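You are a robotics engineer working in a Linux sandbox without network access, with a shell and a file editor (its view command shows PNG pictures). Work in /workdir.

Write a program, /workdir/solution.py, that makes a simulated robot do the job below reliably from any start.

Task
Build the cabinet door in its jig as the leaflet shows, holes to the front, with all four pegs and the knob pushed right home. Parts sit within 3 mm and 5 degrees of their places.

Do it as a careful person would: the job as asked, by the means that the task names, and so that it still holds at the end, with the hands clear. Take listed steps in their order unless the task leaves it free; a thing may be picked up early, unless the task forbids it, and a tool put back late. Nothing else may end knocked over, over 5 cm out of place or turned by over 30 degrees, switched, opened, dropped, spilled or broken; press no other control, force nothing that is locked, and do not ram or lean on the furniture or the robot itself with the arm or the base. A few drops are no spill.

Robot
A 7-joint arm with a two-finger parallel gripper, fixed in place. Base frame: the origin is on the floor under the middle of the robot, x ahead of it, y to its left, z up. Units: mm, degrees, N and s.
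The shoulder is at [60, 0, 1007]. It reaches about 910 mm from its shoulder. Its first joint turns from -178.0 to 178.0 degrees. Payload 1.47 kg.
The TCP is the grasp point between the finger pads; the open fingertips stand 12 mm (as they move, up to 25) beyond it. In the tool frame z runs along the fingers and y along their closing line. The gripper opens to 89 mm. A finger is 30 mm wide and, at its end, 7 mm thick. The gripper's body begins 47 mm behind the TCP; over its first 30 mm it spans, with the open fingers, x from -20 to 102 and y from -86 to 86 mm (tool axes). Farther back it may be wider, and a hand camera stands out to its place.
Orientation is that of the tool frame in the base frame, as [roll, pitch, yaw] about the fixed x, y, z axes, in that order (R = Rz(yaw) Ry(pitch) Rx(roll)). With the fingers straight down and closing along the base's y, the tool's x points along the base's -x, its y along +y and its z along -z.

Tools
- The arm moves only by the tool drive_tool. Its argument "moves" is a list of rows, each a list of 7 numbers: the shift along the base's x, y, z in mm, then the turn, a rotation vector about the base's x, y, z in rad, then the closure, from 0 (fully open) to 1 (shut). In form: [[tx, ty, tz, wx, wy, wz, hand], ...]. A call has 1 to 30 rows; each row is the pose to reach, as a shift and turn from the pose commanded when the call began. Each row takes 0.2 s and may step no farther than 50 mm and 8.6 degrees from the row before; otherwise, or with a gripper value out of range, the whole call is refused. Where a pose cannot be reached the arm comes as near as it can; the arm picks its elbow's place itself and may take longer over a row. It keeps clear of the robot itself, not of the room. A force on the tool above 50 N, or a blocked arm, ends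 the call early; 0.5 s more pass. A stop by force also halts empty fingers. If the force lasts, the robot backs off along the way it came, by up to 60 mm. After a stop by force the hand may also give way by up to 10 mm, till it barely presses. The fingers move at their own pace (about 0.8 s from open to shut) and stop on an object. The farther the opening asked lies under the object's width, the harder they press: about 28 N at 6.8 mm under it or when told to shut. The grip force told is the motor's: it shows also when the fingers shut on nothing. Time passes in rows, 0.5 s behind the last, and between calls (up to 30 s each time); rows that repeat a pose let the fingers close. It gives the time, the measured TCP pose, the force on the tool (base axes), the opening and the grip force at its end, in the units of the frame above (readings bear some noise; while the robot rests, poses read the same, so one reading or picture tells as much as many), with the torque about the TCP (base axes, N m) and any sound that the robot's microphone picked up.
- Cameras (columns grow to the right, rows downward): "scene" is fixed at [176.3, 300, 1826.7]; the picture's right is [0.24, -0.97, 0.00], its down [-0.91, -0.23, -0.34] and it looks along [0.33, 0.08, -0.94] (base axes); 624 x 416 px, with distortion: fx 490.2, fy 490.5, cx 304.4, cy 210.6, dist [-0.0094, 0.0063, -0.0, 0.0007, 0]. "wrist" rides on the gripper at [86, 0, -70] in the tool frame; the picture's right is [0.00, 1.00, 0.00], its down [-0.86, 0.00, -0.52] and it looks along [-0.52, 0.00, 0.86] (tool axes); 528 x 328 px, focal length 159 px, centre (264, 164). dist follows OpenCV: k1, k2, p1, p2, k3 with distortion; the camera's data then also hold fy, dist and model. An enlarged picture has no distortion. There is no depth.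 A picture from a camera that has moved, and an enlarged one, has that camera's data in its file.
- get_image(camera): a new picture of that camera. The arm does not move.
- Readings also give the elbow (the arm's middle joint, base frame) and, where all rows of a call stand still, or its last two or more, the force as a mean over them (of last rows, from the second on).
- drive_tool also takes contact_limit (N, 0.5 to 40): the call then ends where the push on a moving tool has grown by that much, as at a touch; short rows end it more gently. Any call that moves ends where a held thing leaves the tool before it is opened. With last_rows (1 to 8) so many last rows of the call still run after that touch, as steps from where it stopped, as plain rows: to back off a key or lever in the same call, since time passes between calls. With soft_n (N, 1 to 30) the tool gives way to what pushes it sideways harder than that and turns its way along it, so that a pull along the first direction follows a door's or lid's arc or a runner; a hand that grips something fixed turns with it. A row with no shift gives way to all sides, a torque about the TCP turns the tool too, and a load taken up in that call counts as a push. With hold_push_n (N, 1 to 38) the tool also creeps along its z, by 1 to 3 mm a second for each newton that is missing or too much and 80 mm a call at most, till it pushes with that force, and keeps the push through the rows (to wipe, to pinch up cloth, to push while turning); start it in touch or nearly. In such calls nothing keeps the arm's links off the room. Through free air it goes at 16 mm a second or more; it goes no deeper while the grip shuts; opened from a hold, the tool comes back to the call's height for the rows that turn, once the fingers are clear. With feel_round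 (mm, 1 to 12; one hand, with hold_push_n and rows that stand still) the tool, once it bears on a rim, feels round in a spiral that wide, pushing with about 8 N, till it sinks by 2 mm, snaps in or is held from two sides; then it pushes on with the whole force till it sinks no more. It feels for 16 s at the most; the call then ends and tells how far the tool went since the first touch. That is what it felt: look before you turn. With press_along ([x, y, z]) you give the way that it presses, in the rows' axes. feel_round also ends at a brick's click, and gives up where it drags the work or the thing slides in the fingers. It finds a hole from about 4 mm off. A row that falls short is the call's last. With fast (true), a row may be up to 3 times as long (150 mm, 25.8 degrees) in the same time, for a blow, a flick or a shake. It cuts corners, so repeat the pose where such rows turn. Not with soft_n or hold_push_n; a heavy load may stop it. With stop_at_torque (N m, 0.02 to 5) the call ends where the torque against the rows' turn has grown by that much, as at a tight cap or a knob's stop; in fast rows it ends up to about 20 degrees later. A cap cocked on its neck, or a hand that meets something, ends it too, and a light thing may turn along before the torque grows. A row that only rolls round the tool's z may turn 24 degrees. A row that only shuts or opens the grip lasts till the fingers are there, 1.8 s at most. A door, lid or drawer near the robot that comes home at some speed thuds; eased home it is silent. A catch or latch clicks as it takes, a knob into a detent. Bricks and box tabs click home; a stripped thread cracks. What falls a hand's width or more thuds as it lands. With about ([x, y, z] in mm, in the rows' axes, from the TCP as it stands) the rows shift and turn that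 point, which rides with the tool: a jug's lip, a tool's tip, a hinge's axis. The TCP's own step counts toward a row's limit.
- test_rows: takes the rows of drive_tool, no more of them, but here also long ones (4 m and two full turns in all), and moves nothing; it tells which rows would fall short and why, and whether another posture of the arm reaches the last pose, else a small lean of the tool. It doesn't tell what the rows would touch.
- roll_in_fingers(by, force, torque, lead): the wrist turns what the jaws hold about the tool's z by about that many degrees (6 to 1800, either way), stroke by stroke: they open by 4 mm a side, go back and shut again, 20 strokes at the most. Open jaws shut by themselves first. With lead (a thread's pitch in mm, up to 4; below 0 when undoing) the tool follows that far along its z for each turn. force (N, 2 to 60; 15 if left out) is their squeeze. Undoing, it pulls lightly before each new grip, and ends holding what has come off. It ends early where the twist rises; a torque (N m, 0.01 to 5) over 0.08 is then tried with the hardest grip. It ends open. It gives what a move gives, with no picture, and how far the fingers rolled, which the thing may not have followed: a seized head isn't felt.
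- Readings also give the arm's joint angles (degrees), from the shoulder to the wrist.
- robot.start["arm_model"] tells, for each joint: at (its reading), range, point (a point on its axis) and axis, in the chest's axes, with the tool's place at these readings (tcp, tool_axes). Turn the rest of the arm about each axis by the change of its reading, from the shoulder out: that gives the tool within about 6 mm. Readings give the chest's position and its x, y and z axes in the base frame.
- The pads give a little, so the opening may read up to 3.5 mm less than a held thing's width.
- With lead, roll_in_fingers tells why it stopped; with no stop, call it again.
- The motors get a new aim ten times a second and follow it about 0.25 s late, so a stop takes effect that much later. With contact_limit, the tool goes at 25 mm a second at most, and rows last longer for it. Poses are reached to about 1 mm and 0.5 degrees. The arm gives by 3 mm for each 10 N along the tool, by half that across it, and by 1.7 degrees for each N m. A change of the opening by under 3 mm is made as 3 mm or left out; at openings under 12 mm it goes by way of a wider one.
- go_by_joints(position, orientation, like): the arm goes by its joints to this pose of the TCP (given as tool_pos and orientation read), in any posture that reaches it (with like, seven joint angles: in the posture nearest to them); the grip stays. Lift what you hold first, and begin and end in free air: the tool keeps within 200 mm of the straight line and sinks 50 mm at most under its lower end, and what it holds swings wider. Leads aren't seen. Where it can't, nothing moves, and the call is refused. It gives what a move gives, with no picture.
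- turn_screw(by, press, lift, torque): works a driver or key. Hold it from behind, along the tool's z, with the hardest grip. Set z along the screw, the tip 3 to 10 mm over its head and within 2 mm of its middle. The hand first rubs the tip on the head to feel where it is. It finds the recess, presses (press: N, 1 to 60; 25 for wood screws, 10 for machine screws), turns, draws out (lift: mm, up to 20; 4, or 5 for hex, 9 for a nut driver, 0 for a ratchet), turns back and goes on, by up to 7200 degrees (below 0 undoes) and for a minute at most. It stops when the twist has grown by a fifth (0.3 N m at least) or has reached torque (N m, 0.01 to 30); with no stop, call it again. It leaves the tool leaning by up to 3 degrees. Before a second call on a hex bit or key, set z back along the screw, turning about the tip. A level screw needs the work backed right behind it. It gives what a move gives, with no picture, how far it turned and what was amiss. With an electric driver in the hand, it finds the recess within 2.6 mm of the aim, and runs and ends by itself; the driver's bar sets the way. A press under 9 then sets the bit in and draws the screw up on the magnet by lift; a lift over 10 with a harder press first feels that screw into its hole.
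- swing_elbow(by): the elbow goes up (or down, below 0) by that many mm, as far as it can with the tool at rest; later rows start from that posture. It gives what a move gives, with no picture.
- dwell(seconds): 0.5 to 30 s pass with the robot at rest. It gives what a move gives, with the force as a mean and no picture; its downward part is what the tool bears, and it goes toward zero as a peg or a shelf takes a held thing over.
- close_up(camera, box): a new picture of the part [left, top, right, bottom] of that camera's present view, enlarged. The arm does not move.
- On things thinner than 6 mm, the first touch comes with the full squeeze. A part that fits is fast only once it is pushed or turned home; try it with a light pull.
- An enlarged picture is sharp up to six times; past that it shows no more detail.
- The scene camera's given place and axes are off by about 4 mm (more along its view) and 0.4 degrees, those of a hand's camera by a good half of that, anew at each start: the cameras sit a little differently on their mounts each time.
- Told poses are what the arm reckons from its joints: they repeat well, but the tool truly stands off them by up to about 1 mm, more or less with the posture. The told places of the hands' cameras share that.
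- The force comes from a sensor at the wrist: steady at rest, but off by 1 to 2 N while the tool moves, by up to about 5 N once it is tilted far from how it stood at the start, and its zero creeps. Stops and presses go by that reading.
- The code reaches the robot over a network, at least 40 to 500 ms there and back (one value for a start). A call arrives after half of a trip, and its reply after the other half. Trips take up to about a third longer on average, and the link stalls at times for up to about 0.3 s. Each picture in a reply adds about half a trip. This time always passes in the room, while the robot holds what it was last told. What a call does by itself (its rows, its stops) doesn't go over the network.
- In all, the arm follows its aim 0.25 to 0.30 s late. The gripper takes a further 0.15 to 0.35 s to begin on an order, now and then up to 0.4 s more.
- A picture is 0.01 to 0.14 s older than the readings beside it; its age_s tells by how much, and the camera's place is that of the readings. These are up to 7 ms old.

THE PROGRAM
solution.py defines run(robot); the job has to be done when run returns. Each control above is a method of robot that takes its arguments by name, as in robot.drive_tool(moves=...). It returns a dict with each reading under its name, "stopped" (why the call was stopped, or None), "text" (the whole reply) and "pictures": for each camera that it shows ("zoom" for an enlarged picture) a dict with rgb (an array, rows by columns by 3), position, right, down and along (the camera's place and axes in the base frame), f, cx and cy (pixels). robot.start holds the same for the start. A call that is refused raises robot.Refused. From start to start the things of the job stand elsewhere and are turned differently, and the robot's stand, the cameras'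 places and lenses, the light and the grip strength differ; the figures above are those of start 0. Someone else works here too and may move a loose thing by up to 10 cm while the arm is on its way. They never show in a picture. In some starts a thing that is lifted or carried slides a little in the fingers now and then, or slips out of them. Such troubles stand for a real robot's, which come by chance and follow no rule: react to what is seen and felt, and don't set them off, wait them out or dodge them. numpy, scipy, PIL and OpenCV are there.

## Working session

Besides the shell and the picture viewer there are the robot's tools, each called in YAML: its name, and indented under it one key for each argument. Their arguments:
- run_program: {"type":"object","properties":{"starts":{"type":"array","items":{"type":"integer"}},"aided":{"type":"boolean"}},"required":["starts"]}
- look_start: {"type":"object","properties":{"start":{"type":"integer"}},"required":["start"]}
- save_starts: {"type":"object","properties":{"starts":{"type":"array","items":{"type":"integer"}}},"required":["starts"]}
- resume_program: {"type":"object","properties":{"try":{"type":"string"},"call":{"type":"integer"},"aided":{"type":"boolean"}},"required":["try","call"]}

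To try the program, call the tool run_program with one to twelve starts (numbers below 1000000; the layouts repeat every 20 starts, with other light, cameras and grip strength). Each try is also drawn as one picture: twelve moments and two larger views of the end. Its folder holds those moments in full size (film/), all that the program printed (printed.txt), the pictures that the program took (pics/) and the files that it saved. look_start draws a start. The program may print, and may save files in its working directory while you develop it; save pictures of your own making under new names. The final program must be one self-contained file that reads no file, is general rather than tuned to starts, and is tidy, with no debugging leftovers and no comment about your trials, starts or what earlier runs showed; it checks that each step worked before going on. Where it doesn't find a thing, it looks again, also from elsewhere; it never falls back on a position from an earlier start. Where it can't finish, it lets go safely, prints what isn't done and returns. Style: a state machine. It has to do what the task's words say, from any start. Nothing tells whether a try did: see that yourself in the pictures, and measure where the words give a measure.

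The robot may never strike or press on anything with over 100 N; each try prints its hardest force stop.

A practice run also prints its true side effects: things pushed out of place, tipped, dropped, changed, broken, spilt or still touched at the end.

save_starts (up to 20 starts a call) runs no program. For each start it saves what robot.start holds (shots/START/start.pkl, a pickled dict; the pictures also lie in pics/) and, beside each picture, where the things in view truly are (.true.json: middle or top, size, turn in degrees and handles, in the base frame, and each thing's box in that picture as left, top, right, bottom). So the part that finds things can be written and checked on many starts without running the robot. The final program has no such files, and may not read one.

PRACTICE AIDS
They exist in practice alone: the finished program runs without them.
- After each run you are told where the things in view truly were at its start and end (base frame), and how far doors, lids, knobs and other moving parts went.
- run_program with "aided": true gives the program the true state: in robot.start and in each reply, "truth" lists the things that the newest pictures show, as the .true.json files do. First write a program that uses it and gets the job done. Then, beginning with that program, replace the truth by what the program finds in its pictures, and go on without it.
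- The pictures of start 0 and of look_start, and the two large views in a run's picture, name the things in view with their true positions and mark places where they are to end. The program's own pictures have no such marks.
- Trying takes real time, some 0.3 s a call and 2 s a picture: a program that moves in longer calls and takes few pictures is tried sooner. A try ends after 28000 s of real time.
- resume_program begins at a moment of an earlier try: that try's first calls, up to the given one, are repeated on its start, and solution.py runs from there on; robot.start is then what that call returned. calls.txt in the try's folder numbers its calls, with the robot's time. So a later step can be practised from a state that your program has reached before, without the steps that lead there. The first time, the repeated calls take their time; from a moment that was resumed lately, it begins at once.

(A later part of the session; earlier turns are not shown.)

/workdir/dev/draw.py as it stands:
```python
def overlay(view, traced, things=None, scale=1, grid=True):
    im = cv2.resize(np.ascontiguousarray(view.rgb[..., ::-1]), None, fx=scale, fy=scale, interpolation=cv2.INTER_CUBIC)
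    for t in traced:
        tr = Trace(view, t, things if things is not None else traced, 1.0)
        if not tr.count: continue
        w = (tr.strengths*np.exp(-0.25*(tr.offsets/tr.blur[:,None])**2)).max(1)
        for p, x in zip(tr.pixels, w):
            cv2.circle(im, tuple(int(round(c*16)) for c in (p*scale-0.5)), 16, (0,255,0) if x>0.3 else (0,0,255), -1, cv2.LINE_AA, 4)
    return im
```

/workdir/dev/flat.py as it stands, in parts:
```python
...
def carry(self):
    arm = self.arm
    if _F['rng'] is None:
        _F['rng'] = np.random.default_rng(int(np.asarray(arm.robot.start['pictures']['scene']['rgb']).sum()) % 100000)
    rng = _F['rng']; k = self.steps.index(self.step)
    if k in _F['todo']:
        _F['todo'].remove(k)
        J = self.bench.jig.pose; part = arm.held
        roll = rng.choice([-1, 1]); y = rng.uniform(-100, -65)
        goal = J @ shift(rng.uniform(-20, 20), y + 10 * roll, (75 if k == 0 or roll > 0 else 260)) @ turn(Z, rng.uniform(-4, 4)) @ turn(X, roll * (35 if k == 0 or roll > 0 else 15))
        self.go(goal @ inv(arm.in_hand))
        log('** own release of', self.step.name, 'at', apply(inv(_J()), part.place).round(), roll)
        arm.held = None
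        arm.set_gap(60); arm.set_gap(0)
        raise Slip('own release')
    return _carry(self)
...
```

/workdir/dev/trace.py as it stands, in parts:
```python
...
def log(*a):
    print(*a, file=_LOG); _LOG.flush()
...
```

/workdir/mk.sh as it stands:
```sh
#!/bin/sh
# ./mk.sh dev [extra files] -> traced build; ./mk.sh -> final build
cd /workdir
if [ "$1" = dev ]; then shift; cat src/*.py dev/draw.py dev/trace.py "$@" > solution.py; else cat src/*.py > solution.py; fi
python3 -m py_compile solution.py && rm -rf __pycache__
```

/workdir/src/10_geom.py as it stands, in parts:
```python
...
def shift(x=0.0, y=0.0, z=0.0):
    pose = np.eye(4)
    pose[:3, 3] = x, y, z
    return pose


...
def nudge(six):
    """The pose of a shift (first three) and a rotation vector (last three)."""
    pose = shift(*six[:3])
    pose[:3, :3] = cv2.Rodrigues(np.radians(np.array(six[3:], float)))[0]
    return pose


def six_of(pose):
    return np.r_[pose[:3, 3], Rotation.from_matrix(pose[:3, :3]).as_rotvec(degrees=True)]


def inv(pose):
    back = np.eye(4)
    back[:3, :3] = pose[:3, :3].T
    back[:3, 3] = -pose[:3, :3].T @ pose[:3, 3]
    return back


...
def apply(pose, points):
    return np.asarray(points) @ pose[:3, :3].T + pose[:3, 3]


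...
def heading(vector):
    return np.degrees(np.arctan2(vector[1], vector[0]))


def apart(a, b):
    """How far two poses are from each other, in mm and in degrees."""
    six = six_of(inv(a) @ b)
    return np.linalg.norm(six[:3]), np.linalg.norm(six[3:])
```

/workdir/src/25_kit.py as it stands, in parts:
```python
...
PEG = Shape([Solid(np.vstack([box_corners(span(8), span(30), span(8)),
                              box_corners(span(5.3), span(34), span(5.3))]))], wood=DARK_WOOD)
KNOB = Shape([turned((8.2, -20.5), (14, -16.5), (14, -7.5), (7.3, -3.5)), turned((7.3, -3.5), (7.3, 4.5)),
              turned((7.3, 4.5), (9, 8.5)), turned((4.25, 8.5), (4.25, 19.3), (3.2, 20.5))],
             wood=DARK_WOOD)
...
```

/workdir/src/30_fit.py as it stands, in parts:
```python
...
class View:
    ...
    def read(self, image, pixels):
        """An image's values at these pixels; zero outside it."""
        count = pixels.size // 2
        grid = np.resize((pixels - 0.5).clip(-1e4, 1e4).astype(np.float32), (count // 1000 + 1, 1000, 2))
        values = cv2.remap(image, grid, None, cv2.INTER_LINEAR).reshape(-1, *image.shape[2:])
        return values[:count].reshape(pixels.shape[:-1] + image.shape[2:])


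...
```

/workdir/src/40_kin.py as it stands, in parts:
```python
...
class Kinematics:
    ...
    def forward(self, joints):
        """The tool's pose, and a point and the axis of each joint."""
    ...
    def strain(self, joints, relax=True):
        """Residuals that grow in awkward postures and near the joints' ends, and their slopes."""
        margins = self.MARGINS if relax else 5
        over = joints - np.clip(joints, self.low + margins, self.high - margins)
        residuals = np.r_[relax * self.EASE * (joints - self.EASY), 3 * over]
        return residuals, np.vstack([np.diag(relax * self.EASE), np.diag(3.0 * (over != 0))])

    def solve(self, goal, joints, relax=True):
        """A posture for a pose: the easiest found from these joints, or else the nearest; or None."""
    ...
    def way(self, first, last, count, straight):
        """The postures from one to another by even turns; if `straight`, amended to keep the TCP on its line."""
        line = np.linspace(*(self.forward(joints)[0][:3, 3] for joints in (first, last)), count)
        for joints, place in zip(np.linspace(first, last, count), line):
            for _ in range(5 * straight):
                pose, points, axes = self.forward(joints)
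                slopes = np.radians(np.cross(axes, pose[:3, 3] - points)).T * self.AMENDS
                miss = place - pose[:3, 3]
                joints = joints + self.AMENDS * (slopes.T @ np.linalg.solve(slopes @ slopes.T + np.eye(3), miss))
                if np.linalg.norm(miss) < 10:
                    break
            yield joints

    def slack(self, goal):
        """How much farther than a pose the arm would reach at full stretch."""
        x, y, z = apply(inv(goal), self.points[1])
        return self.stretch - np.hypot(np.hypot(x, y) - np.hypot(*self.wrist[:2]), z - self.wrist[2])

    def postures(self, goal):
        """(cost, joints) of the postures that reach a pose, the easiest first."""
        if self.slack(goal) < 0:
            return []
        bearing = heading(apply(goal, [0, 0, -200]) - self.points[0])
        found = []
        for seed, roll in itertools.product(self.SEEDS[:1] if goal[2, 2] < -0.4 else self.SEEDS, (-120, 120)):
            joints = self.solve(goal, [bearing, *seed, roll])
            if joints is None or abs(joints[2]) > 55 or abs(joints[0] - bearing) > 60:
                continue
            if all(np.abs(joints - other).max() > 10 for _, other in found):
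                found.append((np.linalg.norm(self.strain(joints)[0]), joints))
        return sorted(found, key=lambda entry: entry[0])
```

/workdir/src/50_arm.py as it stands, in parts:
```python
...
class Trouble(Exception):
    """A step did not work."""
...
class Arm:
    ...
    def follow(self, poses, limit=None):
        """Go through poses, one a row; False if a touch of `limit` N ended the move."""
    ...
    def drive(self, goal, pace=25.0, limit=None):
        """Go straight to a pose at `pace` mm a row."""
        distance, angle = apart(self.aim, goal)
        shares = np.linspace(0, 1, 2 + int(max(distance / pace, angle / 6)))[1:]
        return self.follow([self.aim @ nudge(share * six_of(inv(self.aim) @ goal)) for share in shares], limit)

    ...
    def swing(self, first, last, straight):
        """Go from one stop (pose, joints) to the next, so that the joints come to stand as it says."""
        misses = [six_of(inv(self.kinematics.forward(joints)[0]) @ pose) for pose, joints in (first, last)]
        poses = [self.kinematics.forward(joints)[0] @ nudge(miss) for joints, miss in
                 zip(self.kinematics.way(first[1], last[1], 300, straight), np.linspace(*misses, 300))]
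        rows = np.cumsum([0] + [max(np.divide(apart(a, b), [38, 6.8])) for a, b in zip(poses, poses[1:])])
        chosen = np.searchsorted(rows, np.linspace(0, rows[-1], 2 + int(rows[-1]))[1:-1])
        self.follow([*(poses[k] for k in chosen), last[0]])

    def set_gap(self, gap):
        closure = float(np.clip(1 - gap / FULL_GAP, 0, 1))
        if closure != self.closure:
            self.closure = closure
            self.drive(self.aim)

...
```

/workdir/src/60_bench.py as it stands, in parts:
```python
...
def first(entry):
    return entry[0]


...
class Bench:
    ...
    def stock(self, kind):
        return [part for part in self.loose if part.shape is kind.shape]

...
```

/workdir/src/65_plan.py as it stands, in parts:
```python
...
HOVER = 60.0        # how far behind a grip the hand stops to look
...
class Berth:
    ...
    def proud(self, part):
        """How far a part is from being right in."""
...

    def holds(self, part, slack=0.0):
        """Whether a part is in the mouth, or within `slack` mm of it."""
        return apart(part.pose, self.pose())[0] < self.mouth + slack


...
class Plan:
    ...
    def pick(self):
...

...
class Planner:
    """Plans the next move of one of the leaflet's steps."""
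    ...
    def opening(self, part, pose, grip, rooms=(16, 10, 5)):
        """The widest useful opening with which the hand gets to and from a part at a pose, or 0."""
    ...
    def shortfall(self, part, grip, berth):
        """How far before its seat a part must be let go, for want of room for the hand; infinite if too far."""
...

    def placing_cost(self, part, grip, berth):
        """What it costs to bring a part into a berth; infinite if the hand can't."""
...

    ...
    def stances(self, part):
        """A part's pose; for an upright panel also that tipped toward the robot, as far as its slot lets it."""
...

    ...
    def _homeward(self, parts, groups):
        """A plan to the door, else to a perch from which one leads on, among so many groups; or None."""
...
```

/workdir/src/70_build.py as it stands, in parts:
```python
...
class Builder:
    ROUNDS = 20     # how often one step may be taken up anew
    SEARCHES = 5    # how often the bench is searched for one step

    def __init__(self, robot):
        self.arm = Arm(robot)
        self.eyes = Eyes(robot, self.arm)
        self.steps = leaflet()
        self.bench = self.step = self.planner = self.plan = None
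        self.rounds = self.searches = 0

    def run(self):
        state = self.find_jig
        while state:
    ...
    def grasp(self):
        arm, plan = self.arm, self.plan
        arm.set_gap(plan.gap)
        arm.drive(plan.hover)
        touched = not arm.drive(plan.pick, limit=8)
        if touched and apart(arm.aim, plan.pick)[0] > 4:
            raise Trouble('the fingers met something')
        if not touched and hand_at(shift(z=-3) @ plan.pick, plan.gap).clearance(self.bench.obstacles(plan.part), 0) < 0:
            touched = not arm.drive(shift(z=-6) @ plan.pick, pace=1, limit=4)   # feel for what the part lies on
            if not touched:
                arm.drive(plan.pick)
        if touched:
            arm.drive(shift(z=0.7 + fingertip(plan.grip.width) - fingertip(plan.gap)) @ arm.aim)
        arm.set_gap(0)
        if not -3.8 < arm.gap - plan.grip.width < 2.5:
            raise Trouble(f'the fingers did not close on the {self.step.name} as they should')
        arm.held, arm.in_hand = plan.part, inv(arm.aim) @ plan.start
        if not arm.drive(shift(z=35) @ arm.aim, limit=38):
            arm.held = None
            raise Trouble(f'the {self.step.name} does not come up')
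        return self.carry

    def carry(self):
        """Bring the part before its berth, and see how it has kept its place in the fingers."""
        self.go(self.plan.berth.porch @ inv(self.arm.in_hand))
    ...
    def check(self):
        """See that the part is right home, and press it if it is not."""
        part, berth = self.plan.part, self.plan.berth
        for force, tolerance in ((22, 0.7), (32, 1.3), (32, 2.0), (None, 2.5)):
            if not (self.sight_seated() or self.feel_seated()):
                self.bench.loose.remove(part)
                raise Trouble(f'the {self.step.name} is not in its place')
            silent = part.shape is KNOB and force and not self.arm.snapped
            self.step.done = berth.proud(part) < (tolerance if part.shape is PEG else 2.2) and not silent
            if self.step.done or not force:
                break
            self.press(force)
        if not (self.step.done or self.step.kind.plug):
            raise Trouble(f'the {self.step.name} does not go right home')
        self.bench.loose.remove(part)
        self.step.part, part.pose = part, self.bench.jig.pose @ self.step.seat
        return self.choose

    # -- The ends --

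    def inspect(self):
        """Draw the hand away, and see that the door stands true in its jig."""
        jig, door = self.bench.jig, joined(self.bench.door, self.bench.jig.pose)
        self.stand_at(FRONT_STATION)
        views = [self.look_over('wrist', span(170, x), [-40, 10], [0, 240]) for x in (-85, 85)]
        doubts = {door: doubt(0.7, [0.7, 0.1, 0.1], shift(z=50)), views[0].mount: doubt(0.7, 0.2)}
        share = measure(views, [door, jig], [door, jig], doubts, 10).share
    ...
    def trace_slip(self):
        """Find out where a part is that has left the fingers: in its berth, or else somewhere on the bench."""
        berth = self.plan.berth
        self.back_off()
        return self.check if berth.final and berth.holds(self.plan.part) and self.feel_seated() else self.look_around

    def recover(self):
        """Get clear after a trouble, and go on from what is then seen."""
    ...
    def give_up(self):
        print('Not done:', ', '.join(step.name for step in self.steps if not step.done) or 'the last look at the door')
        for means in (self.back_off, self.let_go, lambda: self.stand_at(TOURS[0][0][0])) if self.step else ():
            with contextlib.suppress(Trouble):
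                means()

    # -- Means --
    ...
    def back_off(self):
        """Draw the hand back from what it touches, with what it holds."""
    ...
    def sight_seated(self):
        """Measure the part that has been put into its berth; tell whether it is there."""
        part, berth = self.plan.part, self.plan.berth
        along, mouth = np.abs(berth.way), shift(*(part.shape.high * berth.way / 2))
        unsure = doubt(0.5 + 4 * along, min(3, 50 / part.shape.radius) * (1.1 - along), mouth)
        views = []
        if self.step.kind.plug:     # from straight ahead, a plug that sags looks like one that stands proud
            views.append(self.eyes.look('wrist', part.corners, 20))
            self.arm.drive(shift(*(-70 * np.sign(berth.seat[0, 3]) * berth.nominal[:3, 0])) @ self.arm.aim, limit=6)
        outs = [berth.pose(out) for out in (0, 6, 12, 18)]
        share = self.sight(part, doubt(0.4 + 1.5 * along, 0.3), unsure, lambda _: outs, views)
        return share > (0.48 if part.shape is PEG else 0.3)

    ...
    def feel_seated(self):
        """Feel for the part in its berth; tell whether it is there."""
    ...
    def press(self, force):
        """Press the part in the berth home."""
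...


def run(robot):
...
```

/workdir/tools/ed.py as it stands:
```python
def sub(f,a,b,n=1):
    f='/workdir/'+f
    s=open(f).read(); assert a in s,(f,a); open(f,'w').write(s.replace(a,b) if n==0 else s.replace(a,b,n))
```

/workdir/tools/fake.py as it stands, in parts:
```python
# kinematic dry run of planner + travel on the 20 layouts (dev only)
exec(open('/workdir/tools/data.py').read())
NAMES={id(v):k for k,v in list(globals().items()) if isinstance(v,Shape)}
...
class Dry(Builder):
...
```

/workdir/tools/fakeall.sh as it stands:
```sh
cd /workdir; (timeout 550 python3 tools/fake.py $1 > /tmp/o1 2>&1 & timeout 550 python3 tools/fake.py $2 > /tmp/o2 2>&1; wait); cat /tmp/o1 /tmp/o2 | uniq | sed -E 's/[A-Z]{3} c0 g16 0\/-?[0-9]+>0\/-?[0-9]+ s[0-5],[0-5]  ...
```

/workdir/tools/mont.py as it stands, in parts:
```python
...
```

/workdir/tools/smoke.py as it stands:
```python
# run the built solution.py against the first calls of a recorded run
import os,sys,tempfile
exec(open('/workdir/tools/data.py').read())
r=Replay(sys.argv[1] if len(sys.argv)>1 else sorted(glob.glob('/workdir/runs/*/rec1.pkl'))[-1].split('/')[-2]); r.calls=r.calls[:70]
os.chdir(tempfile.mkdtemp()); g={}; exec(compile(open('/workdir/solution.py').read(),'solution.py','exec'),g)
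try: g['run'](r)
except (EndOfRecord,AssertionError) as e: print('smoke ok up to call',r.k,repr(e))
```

```bash
cd /workdir && export OMP_NUM_THREADS=1; (timeout -s INT 150 python3 -u tools/fake.py 6 10 > /tmp/o1 2>&1 & timeout -s INT 150 python3 -u tools/fake.py 12 > /tmp/o2 2>&1; wait); cat /tmp/o1 /tmp/o2 | uniq | grep -v "^    " | sed -E 's/[A-Z]{3} c0 g16 0\/-?[0-9]+>0\/-?[0-9]+ s[0-5],[0-5] \| //g; s/PEG c[0-9]+ g1[06] 25\/[0-9]+v>25\/90v s[0-9],[0-9] \| //g' | cut -c1-250 | tail -50
```

```text
6 14s rows 897 y-170 PAN c3 g16 0/180>0/-180 s0,0 | PEG c16 g5 25/82v>25/90v s2,0 | KNO c30 g10 14/-74>18/90v s0,0
10 13s rows 883 y-163 HIN c13 g16 0/-180>0/-180 s0,0 | PAN c2 g16 8/-180^>8/-180^ s0,0 | KNO c10 g16 0/7>18/90v s0,0
Traceback (most recent call last):
  File "/workdir/tools/fake.py", line 61, in <module>
  File "/workdir/src/70_build.py", line 35, in run
  File "/workdir/src/70_build.py", line 111, in approach
  File "/workdir/src/65_plan.py", line 284, in plan
  File "/workdir/src/65_plan.py", line 240, in _via
  File "/workdir/src/65_plan.py", line 217, in _best
  File "/workdir/src/65_plan.py", line 88, in cheapest
  File "/workdir/src/65_plan.py", line 206, in surcharge
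  File "/workdir/src/65_plan.py", line 198, in placing
  File "/workdir/src/65_plan.py", line 88, in cheapest
  File "/workdir/src/65_plan.py", line 198, in <lambda>
  File "/workdir/src/65_plan.py", line 194, in berth_cost
  File "/workdir/src/65_plan.py", line 240, in <lambda>
  File "/workdir/src/65_plan.py", line 234, in _leads_on
  File "/workdir/src/65_plan.py", line 284, in <lambda>
  File "/workdir/src/65_plan.py", line 268, in _onward
  File "/workdir/src/65_plan.py", line 226, in _homeward
  File "/workdir/src/65_plan.py", line 240, in _via
  File "/workdir/src/65_plan.py", line 217, in _best
  File "/workdir/src/65_plan.py", line 88, in cheapest
  File "/workdir/src/65_plan.py", line 206, in surcharge
  File "/workdir/src/65_plan.py", line 198, in placing
  File "/workdir/src/65_plan.py", line 88, in cheapest
  File "/workdir/src/65_plan.py", line 198, in <lambda>
  File "/workdir/src/65_plan.py", line 193, in berth_cost
  File "/workdir/src/65_plan.py", line 143, in placing_cost
  File "/workdir/src/65_plan.py", line 138, in shortfall
  File "/workdir/src/65_plan.py", line 138, in <genexpr>
  File "/workdir/src/65_plan.py", line 126, in opening
  File "/workdir/src/65_plan.py", line 126, in <genexpr>
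  File "/workdir/src/20_solids.py", line 139, in clearance
  File "/workdir/src/20_solids.py", line 104, in distance
  File "/workdir/src/20_solids.py", line 22, in distance
KeyboardInterrupt
```

```bash
cd /workdir && export OMP_NUM_THREADS=1; cat > /tmp/t.py <<'EOF'
__name__='x'
exec(open('/workdir/tools/fake.py').read())
def plan(self):
    p=self._homeward(self.bench.stock(self.step.kind),3)
    if not p:
        print('NO PLAN',self.step.name,b.out); 
        import pickle; globals()['P']=self; raise SystemExit
    return p
Planner.plan=plan
b=Dry(12); b.find_jig=b.choose
try: b.run()
except SystemExit: pass
part=P.bench.stock(P.step.kind)[0]; J=P.bench.jig.pose
print(six_of(inv(J)@part.pose))
n=0
for pose in P.stances(part):
  for sym in P.step.kind.symmetries:
    for g in P.step.kind.grips:
        pl=Plan(part,pose@sym,g,pose is not part.pose)
        if pl.pick[2,2]<0.1 and P.arm.kinematics.slack(pl.pick)>0 and P.opening(part,pl.start,g,(24,18) if pl.tipped else (16,10,5)):
            r=[(P.shortfall(part,g,h),P.placing_cost(part,g,h)) for h in P.homes]
            if min(x[0] for x in r)<99 and n<12: n+=1; print(round(g.cost),pl.tipped,r,P.strain(pl.hover),P.strain(pl.pick))
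EOF
timeout 300 python3 /tmp/t.py 2>&1 | cut -c1-400; cp -r src /tmp/src_now; sed 's#/workdir/src/#/workdir/v/src_023/#' tools/data.py > /tmp/data_old.py; sed 's#/workdir/tools/data.py#/tmp/data_old.py#' tools/fake.py > /tmp/fake_old.py; timeout 250 python3 /tmp/fake_old.py 12 | cut -c1-500
```

```text
NO PLAN upper left peg ['HIN c0 g16 0/-176>0/-180 s0,0', 'END c0 g16 0/180>0/-180 s0,0', 'MID c0 g16 0/180>0/-180 s0,0', 'END c15 g16 18/89v>18/89v s0,0', 'PAN c9 g16 32/0v>32/0v s0,0', 'PAN c8 g24 24/7^>24/0^ TIP s0,0', 'KNO c0 g16 0/-3>0/0 s0,0', 'PEG c6 g16 25/87v>25/90v s1,0', 'PEG c9 g16 25/90v>25/90v s0,0']
[ 284.62 -141.32   26.      0.      0.     -6.  ]
9 False [(np.float64(0.0), np.float64(inf))] 0.0 0.0
10 False [(np.float64(0.0), np.float64(inf))] 0.0 0.0
12 False [(np.float64(0.0), np.float64(inf))] 0.0 0.0
14 False [(np.float64(0.0), np.float64(inf))] 0.0 0.0
15 False [(np.float64(0.0), np.float64(inf))] 0.0 0.0
16 False [(np.float64(0.0), np.float64(inf))] 0.0 0.0
12 32s rows 896 y-204 HIN c0 g16 0/-176>0/-180 s0,0 | END c0 g16 0/180>0/-180 s0,0 | MID c0 g16 0/180>0/-180 s0,0 | END c15 g16 18/89v>18/89v s0,0 | PAN c9 g16 32/0v>32/0v s0,0 | PAN c8 g24 24/7^>24/0^ TIP s0,0 | KNO c0 g16 0/-3>0/0 s0,0 | PEG c6 g16 25/87v>25/90v s1,0 | PEG c9 g16 25/90v>25/90v s0,0 | PEG c9 g16 25/84v>25/90v s0,10 | PEG c10 g16 25/91v>25/90v s0,0 | KNO c9 g16 36/-8^>9/0^ PERCH s0,0 | KNO c10 g16 0/0>18/90v s0,0
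```

```bash
cd /workdir && export OMP_NUM_THREADS=1; cat > /tmp/t.py <<'EOF'
__name__='x'
exec(open('/workdir/tools/fake.py').read())
for s in (12,14,4,0):
  b=Dry(s); J=b.bench.jig.pose; k=b.arm.kinematics
  for st in b.steps[7:11]:
    for out in (0,22,72):
        tool=J@shift(y=-out)@st.seat@st.kind.grips[6].pose
        bearing = heading(apply(tool, [0, 0, -200]) - k.points[0])
        r=[k.solve(tool,[bearing,20,0,100,0,50,roll]) for roll in (-120,120)]
        if out==22 or s==12 and 'upper left' in st.name: print(s,st.name,out,round(bearing),[None if j is None else (round(np.linalg.norm(k.strain(j)[0])),j.round().astype(int).tolist()) for j in r])
EOF
python3 /tmp/t.py
```

```text
12 lower left peg 22 47 [(13, [39, 22, 6, 124, -14, 9, -166]), (16, [64, 23, -16, 124, 20, 10, 167])]
12 lower right peg 22 20 [(37, [-31, 49, 57, 108, -56, 29, -170]), (11, [8, 29, 15, 112, 11, 17, 145])]
12 upper left peg 0 47 [(18, [16, 13, 32, 113, -14, 32, -168]), (26, [92, 16, -48, 113, 19, 33, 169])]
12 upper left peg 22 47 [(21, [9, 9, 39, 118, -12, 31, -169]), (30, [104, 13, -59, 118, 19, 32, 169])]
12 upper left peg 72 47 [None, (34, [-32, -12, 78, 129, 20, 30, 168])]
12 upper right peg 22 20 [(46, [-43, 51, 83, 101, -56, 53, -171]), (10, [15, 16, 7, 105, 14, 37, 146])]
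14 lower left peg 22 47 [(13, [39, 22, 6, 124, -14, 9, -166]), (16, [64, 23, -16, 124, 20, 10, 167])]
14 lower right peg 22 20 [(37, [-31, 49, 57, 108, -56, 29, -170]), (11, [8, 29, 15, 112, 11, 17, 145])]
14 upper left peg 22 47 [(21, [9, 9, 39, 118, -12, 31, -169]), (30, [104, 13, -59, 118, 19, 32, 169])]
14 upper right peg 22 20 [(46, [-43, 51, 83, 101, -56, 53, -171]), (10, [15, 16, 7, 105, 14, 37, 146])]
4 lower left peg 22 48 [(13, [41, 15, 4, 135, -14, 5, -166]), (17, [68, 16, -18, 135, 20, 6, 167])]
4 lower right peg 22 17 [(38, [-40, 44, 61, 118, -57, 25, -170]), (13, [1, 23, 20, 122, 15, 14, 139])]
4 upper left peg 22 48 [None, (35, [-32, -12, 78, 129, 20, 30, 168])]
4 upper right peg 22 17 [(47, [-55, 51, 90, 112, -57, 52, -170]), (11, [14, 8, 4, 116, 18, 35, 141])]
0 lower left peg 22 64 [(13, [73, 26, -11, 118, -12, 13, -151]), None]
0 lower right peg 22 35 [(21, [4, 27, 30, 121, -31, 12, -167]), (11, [29, 23, 8, 123, 6, 10, 165])]
0 upper left peg 22 64 [(12, [63, 12, 0, 111, -13, 34, -153]), None]
0 upper right peg 22 35 [(34, [-31, 23, 72, 115, -31, 35, -168]), (10, [33, 8, 3, 117, 7, 31, 166])]
```

```bash
cd /workdir && export OMP_NUM_THREADS=1; python3 - <<'EOF'
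exec(open('/workdir/tools/ed.py').read())
f='src/40_kin.py'
sub(f,'''        found = []
        for seed, roll in itertools.product(self.SEEDS[:1] if goal[2, 2] < -0.4 else self.SEEDS, (-120, 120)):
            joints = self.solve(goal, [bearing, *seed, roll])
            if joints is None or abs(joints[2]) > 55 or abs(joints[0] - bearing) > 60:
''','''        found, level = [], goal[2, 2] > -0.4
        for seed, roll in itertools.product(self.SEEDS if level else self.SEEDS[:1], (-120, 120)):
            joints = self.solve(goal, [bearing, *seed, roll])
            if joints is None or level and max(abs(joints[2]), abs(joints[0] - bearing)) > 55:
''')
sub('tools/fakeall.sh','python3 tools','python3 -u tools',0)
EOF
sh tools/fakeall.sh "12 2 3 4 5 7 8 9" "14 11 13 15 16 17 18 19" | cut -c1-260; ./mk.sh dev dev/flat.py; python3 tools/smoke.py 024_start3
```

```text
Traceback (most recent call last):
  File "/workdir/tools/fake.py", line 61, in <module>
    t=time.time(); b=Dry(s); b.find_jig=b.choose; b.run()
                                                  ~~~~~^^
  File "/workdir/src/70_build.py", line 35, in run
    state = state()
  File "/workdir/src/70_build.py", line 162, in carry
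    self.go(self.plan.berth.porch @ inv(self.arm.in_hand))
    ~~~~~~~^^^^^^^^^^^^^^^^^^^^^^^^^^^^^^^^^^^^^^^^^^^^^^^
  File "/workdir/src/70_build.py", line 255, in go
    self.arm.travel(pose, self.bench.obstacles(but=self.arm.held))
    ~~~~~~~~~~~~~~~^^^^^^^^^^^^^^^^^^^^^^^^^^^^^^^^^^^^^^^^^^^^^^^
  File "/workdir/src/50_arm.py", line 196, in travel
    self.swing(first, last, straight)
    ~~~~~~~~~~^^^^^^^^^^^^^^^^^^^^^^^
  File "/workdir/src/50_arm.py", line 129, in swing
    self.follow([*(poses[k] for k in chosen), last[0]])
    ~~~~~~~~~~~^^^^^^^^^^^^^^^^^^^^^^^^^^^^^^^^^^^^^^^^
  File "/workdir/src/50_arm.py", line 96, in follow
    if not self._arrive(self.call('drive_tool', moves=rows, **options), some[-1]):
                        ~~~~~~~~~^^^^^^^^^^^^^^^^^^^^^^^^^^^^^^^^^^^^^
  File "/workdir/src/50_arm.py", line 54, in call
    return getattr(self.robot, control)(**arguments)
           ~~~~~~~~~~~~~~~~~~~~~~~~~~~~^^^^^^^^^^^^^
  File "/workdir/tools/fake.py", line 32, in drive_tool
    d,a=apart(p,self.p); assert d<49 and a<8.5,(d,a)
                                ^^^^^^^^^^^^^^
AssertionError: (np.float64(21.853116709914897), np.float64(11.364907794830875))
Traceback (most recent call last):
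  File "/workdir/tools/fake.py", line 61, in <module>
    t=time.time(); b=Dry(s); b.find_jig=b.choose; b.run()
                                                  ~~~~~^^
  File "/workdir/src/70_build.py", line 35, in run
    state = state()
  File "/workdir/src/70_build.py", line 162, in carry
    self.go(self.plan.berth.porch @ inv(self.arm.in_hand))
    ~~~~~~~^^^^^^^^^^^^^^^^^^^^^^^^^^^^^^^^^^^^^^^^^^^^^^^
  File "/workdir/src/70_build.py", line 255, in go
    self.arm.travel(pose, self.bench.obstacles(but=self.arm.held))
    ~~~~~~~~~~~~~~~^^^^^^^^^^^^^^^^^^^^^^^^^^^^^^^^^^^^^^^^^^^^^^^
  File "/workdir/src/50_arm.py", line 196, in travel
    self.swing(first, last, straight)
    ~~~~~~~~~~^^^^^^^^^^^^^^^^^^^^^^^
  File "/workdir/src/50_arm.py", line 129, in swing
    self.follow([*(poses[k] for k in chosen), last[0]])
    ~~~~~~~~~~~^^^^^^^^^^^^^^^^^^^^^^^^^^^^^^^^^^^^^^^^
  File "/workdir/src/50_arm.py", line 96, in follow
    if not self._arrive(self.call('drive_tool', moves=rows, **options), some[-1]):
                        ~~~~~~~~~^^^^^^^^^^^^^^^^^^^^^^^^^^^^^^^^^^^^^
  File "/workdir/src/50_arm.py", line 54, in call
    return getattr(self.robot, control)(**arguments)
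           ~~~~~~~~~~~~~~~~~~~~~~~~~~~~^^^^^^^^^^^^^
  File "/workdir/tools/fake.py", line 32, in drive_tool
    d,a=apart(p,self.p); assert d<49 and a<8.5,(d,a)
                                ^^^^^^^^^^^^^^
AssertionError: (np.float64(2.3862711677376467), np.float64(8.8493698376255))
carry: own release
smoke ok up to call 70 EndOfRecord()
```

```bash
cd /workdir && export OMP_NUM_THREADS=1; python3 - <<'EOF'
exec(open('/workdir/tools/ed.py').read())
f='src/40_kin.py'
sub(f,'''            for _ in range(5 * straight):
                pose, points, axes = self.forward(joints)
                slopes = np.radians(np.cross(axes, pose[:3, 3] - points)).T * self.AMENDS
                miss = place - pose[:3, 3]
                joints = joints + self.AMENDS * (slopes.T @ np.linalg.solve(slopes @ slopes.T + np.eye(3), miss))
                if np.linalg.norm(miss) < 10:
                    break
''','''            for _ in range(4 * straight):
                pose, points, axes = self.forward(joints)
                slopes = np.radians(np.cross(axes, pose[:3, 3] - points)).T * self.AMENDS
                pull = np.linalg.solve(slopes @ slopes.T + 12 * np.eye(3), place - pose[:3, 3])
                joints = joints + self.AMENDS * (pull @ slopes)
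''')
f='src/50_arm.py'
sub(f,'''        poses = [self.kinematics.forward(joints)[0] @ nudge(miss) for joints, miss in
                 zip(self.kinematics.way(first[1], last[1], 300, straight), np.linspace(*misses, 300))]
        rows = np.cumsum([0] + [max(np.divide(apart(a, b), [38, 6.8])) for a, b in zip(poses, poses[1:])])
        chosen = np.searchsorted(rows, np.linspace(0, rows[-1], 2 + int(rows[-1]))[1:-1])
        self.follow([*(poses[k] for k in chosen), last[0]])
''','''        way = np.hstack([list(self.kinematics.way(first[1], last[1], 40, straight)), np.linspace(*misses, 40)])

        def poses(way):
            return [self.kinematics.forward(point[:7])[0] @ nudge(point[7:]) for point in way]

        rows = np.cumsum([0] + [max(np.divide(apart(a, b), [40, 7])) for a, b in itertools.pairwise(poses(way))])
        even = np.linspace(0, rows[-1], 2 + int(rows[-1]))[1:]
        self.follow(poses(np.transpose([np.interp(even, rows, column) for column in way.T])))
''')
EOF
sh tools/fakeall.sh "12 2 3 4 5 7 8 9" "14 11 13 15 16 17 18 19" | cut -c1-260; ./mk.sh dev dev/flat.py; python3 tools/smoke.py 024_start3
```

```text
12 34s rows 1000 y-267 END c15 g16 18/89v>18/89v s0,0 | PAN c9 g16 32/0v>32/0v s0,0 | PAN c8 g24 24/7^>24/0^ TIP s0,0 | PEG c9 g16 25/84v>25/90v s0,10 | KNO c9 g16 36/-8^>9/0^ PERCH s0,0 | KNO c10 g16 0/0>18/90v s0,0
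2 17s rows 964 y-148 PAN c3 g16 0/180>0/-180 s0,0 | KNO c15 g16 72/116^>9/0v PERCH s5,0 | KNO c10 g16 0/0>18/90v s0,0
3 13s rows 866 y-151 PAN c3 g16 0/180>0/-180 s0,0 | KNO c14 g16 60/59^>30/90v s2,0
OOR [ 45.78   8.74 -28.48 133.78  47.6   -1.01  54.37]
carry: a pose is out of reach
RECOVER at knob [ 209.37 -125.27  177.09]
4 12s rows 803 y-162 PAN c2 g16 8/0^>8/0^ s2,0 | KNO c14 g16 60/30^>30/90v s1,0
5 12s rows 897 y-160 PAN c3 g16 0/180>0/-180 s0,0 | KNO c10 g16 0/95>18/90v s0,0
7 11s rows 855 y-146 PAN c3 g16 0/180>0/-180 s0,0 | KNO c10 g16 0/-16>18/90v s0,0
8 12s rows 866 y-162 PAN c3 g16 0/180>0/-180 s0,0 | KNO c19 g16 45/-59^>45/90v s0,1
9 10s rows 895 y-155 PAN c3 g16 0/180>0/-180 s0,0 | KNO c10 g16 0/92>18/90v s0,0
14 37s rows 1045 y-269 END c15 g16 18/89v>18/89v s0,0 | PAN c9 g16 32/0v>32/0v s0,0 | PAN c8 g24 24/7^>24/0^ TIP s0,0 | PEG c15 g16 25/90v>25/90v s0,10 | KNO c40 g10 46/112v>9/0v PERCH s2,0 | KNO c10 g16 0/0>18/90v s0,0
11 11s rows 907 y-168 PAN c3 g16 0/180>0/-180 s0,0 | KNO c10 g16 0/13>18/90v s0,0
13 11s rows 868 y-184 PAN c3 g16 0/180>0/-180 s0,0 | KNO c10 g16 0/-57>18/90v s0,0
15 14s rows 883 y-174 PAN c3 g16 0/180>0/-180 s0,0 | KNO c19 g16 45/-59^>45/90v s1,1
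16 55s rows 1094 y-186 END c15 g16 18/89v>18/89v s0,0 | PAN c12 g16 32/0v>32/180v s0,0 | PAN c6 g16 16/0^>16/0^ s0,0 | KNO c40 g5 0/-41>0/90 PERCH s0,0 | KNO c14 g16 12/90v>30/90v s0,1
OOR [ 35.49   0.91   6.46 118.51   2.8   30.65 174.9 ]
check: a pose is out of reach
RECOVER at knob [ 70.   -60.75 282.44]
17 51s rows 878 y-160 END c15 g16 18/89v>18/89v s0,0 | PAN c12 g16 32/0v>32/180v s0,0 | PAN c6 g16 16/0^>16/0^ s0,0 | KNO c34 g5 12/77v>30/90v s0,1
18 11s rows 937 y-180 PAN c3 g16 0/180>0/-180 s0,0 | KNO c14 g16 12/44v>30/90v s0,0
19 11s rows 881 y-185 PAN c3 g16 0/180>0/-180 s0,0 | KNO c10 g16 0/76>18/90v s0,0
carry: own release
smoke ok up to call 70 EndOfRecord()
```

```bash
cd /workdir && export OMP_NUM_THREADS=1; python3 - <<'EOF'
exec(open('/workdir/tools/ed.py').read())
f='src/70_build.py'
sub(f,'''    SEARCHES = 5    # how often the bench is searched for one step
''','''    SEARCHES = 5    # how often the bench is searched for one step
    # For each look at a fitted part: how proud a peg may then stand, and the force of the press that else follows.
    CHECKS = [(0.7, 22), (1.3, 32), (2.0, 32), (2.5, 0)]
''')
sub(f,'''        self.rounds = self.searches = 0

''','''        self.rounds = self.searches = 0
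        self.checks = []    # those that are left for a part that has been let go in its berth

''')
sub(f,'''        arm.held = None
        arm.set_gap(gap or arm.gap + 8)
        part.pose = berth.pose()
        arm.drive(arm.aim @ shift(z=-HOVER), 15)
        if berth.final:
''','''        arm.held, part.pose, self.checks = None, berth.pose(), self.CHECKS * berth.final
        arm.set_gap(gap or arm.gap + 8)
        arm.drive(arm.aim @ shift(z=-HOVER), 15)
        if berth.final:
''')
s=open('/workdir/'+f).read()
i=s.index("        for force, tolerance in ((22, 0.7)"); j=s.index("    # -- The ends --")
s=s[:i]+'''        tolerance, force = self.checks[0]
        there = self.sight_seated() or self.feel_seated()
        silent = part.shape is KNOB and force and not self.arm.snapped
        self.step.done = there and berth.proud(part) < (tolerance if part.shape is PEG else 2.2) and not silent
        if there and force and not self.step.done:
            del self.checks[0]
            self.press(force)
            return self.check
        self.checks = []
        if not (self.step.done or there and self.step.kind.plug):
            raise Trouble(f'the {self.step.name} is not in its place')
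        self.bench.loose.remove(part)
        self.step.part, part.pose = part, self.bench.jig.pose @ self.step.seat
        return self.choose

'''+s[j:]
open('/workdir/'+f,'w').write(s)
sub(f,'''        if not (self.step.done or there and self.step.kind.plug):
            raise Trouble(f'the {self.step.name} is not in its place')
        self.bench.loose.remove(part)
''','''        if there and not (self.step.done or self.step.kind.plug):
            raise Trouble(f'the {self.step.name} does not go right home')
        self.bench.loose.remove(part)
        if not there:
            raise Trouble(f'the {self.step.name} is not in its place')
''')
sub(f,'''        self.back_off()
        return self.check if berth.final and berth.holds(self.plan.part) and self.feel_seated() else self.look_around
''','''        self.back_off()
        self.checks = self.CHECKS * bool(berth.final and berth.holds(self.plan.part) and self.feel_seated())
        return self.check if self.checks else self.look_around
''')
sub(f,'''        self.back_off()
        if arm.held and (plan :=''','''        self.back_off()
        if self.checks:
            return self.check
        if arm.held and (plan :=''')
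sub(f,'''            self.arm.drive(shift(*(-70 * np.sign(berth.seat[0, 3]) * berth.nominal[:3, 0])) @ self.arm.aim, limit=6)
''','''            with contextlib.suppress(Trouble):
                self.arm.drive(shift(*-70 * np.sign(berth.seat[0, 3]) * berth.nominal[:3, 0]) @ self.arm.aim, limit=6)
''')
sub('dev/flat.py',"(75 if k == 0 or roll > 0 else 260))","(95 if k == 0 or roll > 0 else 260))")
sub('dev/flat.py',"rng.uniform(-100, -65)","rng.uniform(-105, -75)")
EOF
./mk.sh dev dev/flat.py; python3 tools/smoke.py 024_start3; python3 tools/fake.py 17 | cut -c1-60
cat > tools/st.sh <<'EOF'
#!/bin/sh
# st.sh run... : compact story of a run: troubles, releases, perches, drags, finds
for r in "$@"; do echo "--- $r"; awk '/^== (grasp)/{if ($0 !~ /HOME/ || $0 ~ /w45/) print; next} /^== (drag|let_go|give_up|press|feel_seated)/{print; next} /own release|TROUBLE|CRASH|MISSING|ERR/{print; t=1; next} t && /^  found/{print} t==1 && /TRUE/{print; t=2}' /workdir/runs/$r/log.txt | sed 's/  */ /g; s/\[ /[/g; s/ \]/]/g; s/mounts.*\]\)\]//; s/; the commanded.*//' | cut -c1-${W:-150}; done
EOF
sed -i 's/s\/mounts.\*\\\]\\)\\\]\/\/; /s\/mounts.*)]\/\/; /' tools/st.sh; chmod +x tools/st.sh; tools/st.sh 024_start3
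```

```text
carry: own release
smoke ok up to call 70 EndOfRecord()
OOR [ 35.49   0.91   6.46 118.51   2.8   30.65 174.9 ]
17 54s rows 964 y-160 HIN c0 g16 0/175>0/-180 s0,0 | END c0 
--- 024_start3
** own release of hinge stile at [-13. -65. 75.] 1
 TRUE hinge stile [-10.1 -55.3 22.] y1 t90
 found HINGE_STILE 0.72 [-10. -55. 22. 0. 0. 1.] err [-0.1 0.1 0.4]
== grasp hinge stile cpu 96 grip w19 c60 gap 35 [0. 0. -1.] perch
** own release of knob stile at [7. -75. 75.] 1
 TRUE knob stile [7.6 -73. 9.] y0 t0
 found KNOB_STILE 0.78 [7. -73. 9. -90. -0. 0.] err [-0.2 -0.4 0.4]
== drag knob stile cpu 200 
== grasp knob stile cpu 243 grip w45 c45 gap 61 [0. 0. -1.] HOME
```

run_program:
  starts: [42,46,52,55]
  aided: true

```text
start 42: the program ran to its end; ended at 681 s after 335 calls; force stops 0; side effects: none; picture: runs/025_start42/film.png
truly, at the start (base frame, mm): hinge stile middle [379.0, 268.0, 762.0], turned -47.0 degrees; knob stile middle [296.0, 252.0, 762.0], turned -46.0 degrees; end rail middle [141.0, 417.0, 829.0], turned -45.0 degrees; middle rail middle [198.0, 474.0, 829.0], turned -45.0 degrees; end rail middle [254.0, 530.0, 829.0], turned 135.0 degrees; door panel middle [566.0, 127.0, 808.0], turned -45.0 degrees; door panel middle [615.0, 177.0, 808.0], turned -45.0 degrees; square peg middle [462.0, 100.0, 766.0], turned -52.0 degrees; square peg middle [489.0, 69.0, 766.0], turned -40.0 degrees; square peg middle [517.0, 37.0, 766.0], turned -40.0 degrees; square peg middle [541.0, 23.0, 766.0], turned -47.0 degrees; wooden knob middle [614.0, -63.0, 760.0], turned -64.0 degrees
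truly, at the end (base frame, mm): hinge stile middle [414.0, 343.0, 802.0], turned -45.0 degrees; knob stile middle [415.0, 343.0, 957.0], turned -45.0 degrees; end rail middle [324.0, 433.0, 880.0], turned -45.0 degrees; middle rail middle [414.0, 343.0, 880.0], turned -45.0 degrees; end rail middle [505.0, 253.0, 880.0], turned 135.0 degrees; door panel middle [370.0, 387.0, 879.0], turned -45.0 degrees; door panel middle [460.0, 297.0, 879.0], turned -45.0 degrees; square peg middle [517.0, 37.0, 766.0], turned -40.0 degrees; square peg middle [541.0, 23.0, 766.0], turned -47.0 degrees; wooden knob middle [614.0, -63.0, 760.0], turned -64.0 degrees
carry: own release
carry: own release

start 46: the program ran to its end; ended at 1049 s after 538 calls; force stops 0; side effects: none; picture: runs/025_start46/film.png
truly, at the start (base frame, mm): hinge stile middle [328.0, 322.0, 762.0], turned -43.0 degrees; knob stile middle [258.0, 271.0, 762.0], turned -58.0 degrees; end rail middle [106.0, 453.0, 829.0], turned -45.0 degrees; middle rail middle [163.0, 509.0, 829.0], turned -45.0 degrees; end rail middle [219.0, 566.0, 829.0], turned 135.0 degrees; door panel middle [530.0, 163.0, 808.0], turned -45.0 degrees; door panel middle [580.0, 212.0, 808.0], turned -45.0 degrees; square peg middle [428.0, 136.0, 766.0], turned -53.0 degrees; square peg middle [452.0, 104.0, 766.0], turned -44.0 degrees; square peg middle [488.0, 75.0, 766.0], turned -44.0 degrees; square peg middle [506.0, 53.0, 766.0], turned -45.0 degrees; wooden knob middle [538.0, -22.0, 751.0], turned -176.0 degrees
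truly, at the end (base frame, mm): hinge stile middle [379.0, 378.0, 802.0], turned -45.0 degrees; knob stile middle [257.0, 270.0, 762.0], turned -58.0 degrees; end rail middle [288.0, 468.0, 880.0], turned -45.0 degrees; middle rail middle [379.0, 379.0, 880.0], turned -45.0 degrees; end rail middle [469.0, 288.0, 880.0], turned 135.0 degrees; door panel middle [366.0, 232.0, 743.0], turned -58.0 degrees; door panel middle [333.0, 424.0, 879.0], turned -45.0 degrees; square peg middle [428.0, 136.0, 766.0], turned -53.0 degrees; square peg middle [452.0, 104.0, 766.0], turned -44.0 degrees; square peg middle [488.0, 75.0, 766.0], turned -44.0 degrees; square peg middle [506.0, 53.0, 766.0], turned -45.0 degrees; wooden knob middle [538.0, -22.0, 751.0], turned -176.0 degrees
carry: own release
fit: the left panel has slid too far in the fingers
fit: the right panel has slid too far in the fingers
approach: there is no way to grip the right panel
approach: there is no way to grip the right panel
approach: there is no way to grip the right panel
approach: there is no way to grip the right panel
approach: there is no way to grip the right panel
approach: there is no way to grip the right panel
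approach: there is no way to grip the right panel
Not done: right panel, knob stile, lower left peg, lower right peg, upper left peg, upper right peg, knob

start 52: the program ran to its end; ended at 137 s after 61 calls; force stops 0; side effects: none; picture: runs/025_start52/film.png
truly, at the start (base frame, mm): hinge stile middle [531.0, 331.0, 762.0], turned -41.0 degrees; knob stile middle [463.0, 247.0, 762.0], turned -48.0 degrees; end rail middle [318.0, 453.0, 829.0], turned -45.0 degrees; middle rail middle [375.0, 509.0, 829.0], turned -45.0 degrees; end rail middle [431.0, 566.0, 829.0], turned 135.0 degrees; door panel middle [742.0, 163.0, 808.0], turned -45.0 degrees; door panel middle [792.0, 212.0, 808.0], turned -45.0 degrees; square peg middle [630.0, 138.0, 766.0], turned -48.0 degrees; square peg middle [661.0, 110.0, 766.0], turned -45.0 degrees; square peg middle [692.0, 77.0, 766.0], turned -51.0 degrees; square peg middle [720.0, 53.0, 766.0], turned -44.0 degrees; wooden knob middle [818.0, -41.0, 751.0], turned 37.0 degrees
truly, at the end (base frame, mm): hinge stile middle [518.0, 305.0, 749.0], turned -41.0 degrees; knob stile middle [463.0, 247.0, 762.0], turned -48.0 degrees; end rail middle [318.0, 453.0, 829.0], turned -45.0 degrees; middle rail middle [375.0, 509.0, 829.0], turned -45.0 degrees; end rail middle [431.0, 566.0, 829.0], turned 135.0 degrees; door panel middle [742.0, 163.0, 808.0], turned -45.0 degrees; door panel middle [792.0, 212.0, 808.0], turned -45.0 degrees; square peg middle [630.0, 138.0, 766.0], turned -48.0 degrees; square peg middle [661.0, 110.0, 766.0], turned -45.0 degrees; square peg middle [692.0, 77.0, 766.0], turned -51.0 degrees; square peg middle [720.0, 53.0, 766.0], turned -44.0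 degrees; wooden knob middle [818.0, -41.0, 751.0], turned 37.0 degrees
carry: own release
trace_slip: a pose is out of reach
recover: a pose is out of reach
recover: a pose is out of reach
recover: a pose is out of reach
recover: a pose is out of reach
recover: a pose is out of reach
recover: a pose is out of reach
recover: a pose is out of reach
recover: a pose is out of reach
recover: a pose is out of reach
recover: a pose is out of reach
recover: a pose is out of reach
recover: a pose is out of reach
recover: a pose is out of reach
recover: a pose is out of reach
recover: a pose is out of reach
recover: a pose is out of reach
Not done: hinge stile, left rail, middle rail, right rail, left panel, right panel, knob stile, lower left peg, lower right peg, upper left peg, upper right peg, knob

start 55: the program ran to its end; ended at 496 s after 290 calls; force stops 0; side effects: none; picture: runs/025_start55/film.png
truly, at the start (base frame, mm): hinge stile middle [394.0, 250.0, 762.0], turned -49.0 degrees; knob stile middle [322.0, 188.0, 762.0], turned -43.0 degrees; end rail middle [177.0, 382.0, 829.0], turned -45.0 degrees; middle rail middle [233.0, 438.0, 829.0], turned -45.0 degrees; end rail middle [290.0, 495.0, 829.0], turned 135.0 degrees; door panel middle [601.0, 92.0, 808.0], turned -45.0 degrees; door panel middle [651.0, 142.0, 808.0], turned -45.0 degrees; square peg middle [487.0, 76.0, 766.0], turned -53.0 degrees; square peg middle [511.0, 45.0, 766.0], turned -40.0 degrees; square peg middle [542.0, 16.0, 766.0], turned -40.0 degrees; square peg middle [576.0, -18.0, 766.0], turned -45.0 degrees; wooden knob middle [614.0, -55.0, 772.0], turned -45.0 degrees
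truly, at the end (base frame, mm): hinge stile middle [449.0, 308.0, 802.0], turned -45.0 degrees; knob stile middle [449.0, 308.0, 957.0], turned -45.0 degrees; end rail middle [359.0, 399.0, 880.0], turned -45.0 degrees; middle rail middle [450.0, 308.0, 880.0], turned -45.0 degrees; end rail middle [540.0, 218.0, 880.0], turned 135.0 degrees; door panel middle [405.0, 353.0, 879.0], turned -45.0 degrees; door panel middle [495.0, 262.0, 879.0], turned -45.0 degrees; square peg middle [487.0, 76.0, 766.0], turned -53.0 degrees; square peg middle [511.0, 45.0, 766.0], turned -40.0 degrees; square peg middle [542.0, 16.0, 766.0], turned -40.0 degrees; square peg middle [576.0, -18.0, 766.0], turned -45.0 degrees; wooden knob middle [614.0, -55.0, 772.0], turned -45.0 degrees; leaflet middle [796.0, 212.0, 873.0], turned -55.0 degrees
carry: own release
carry: own release
```

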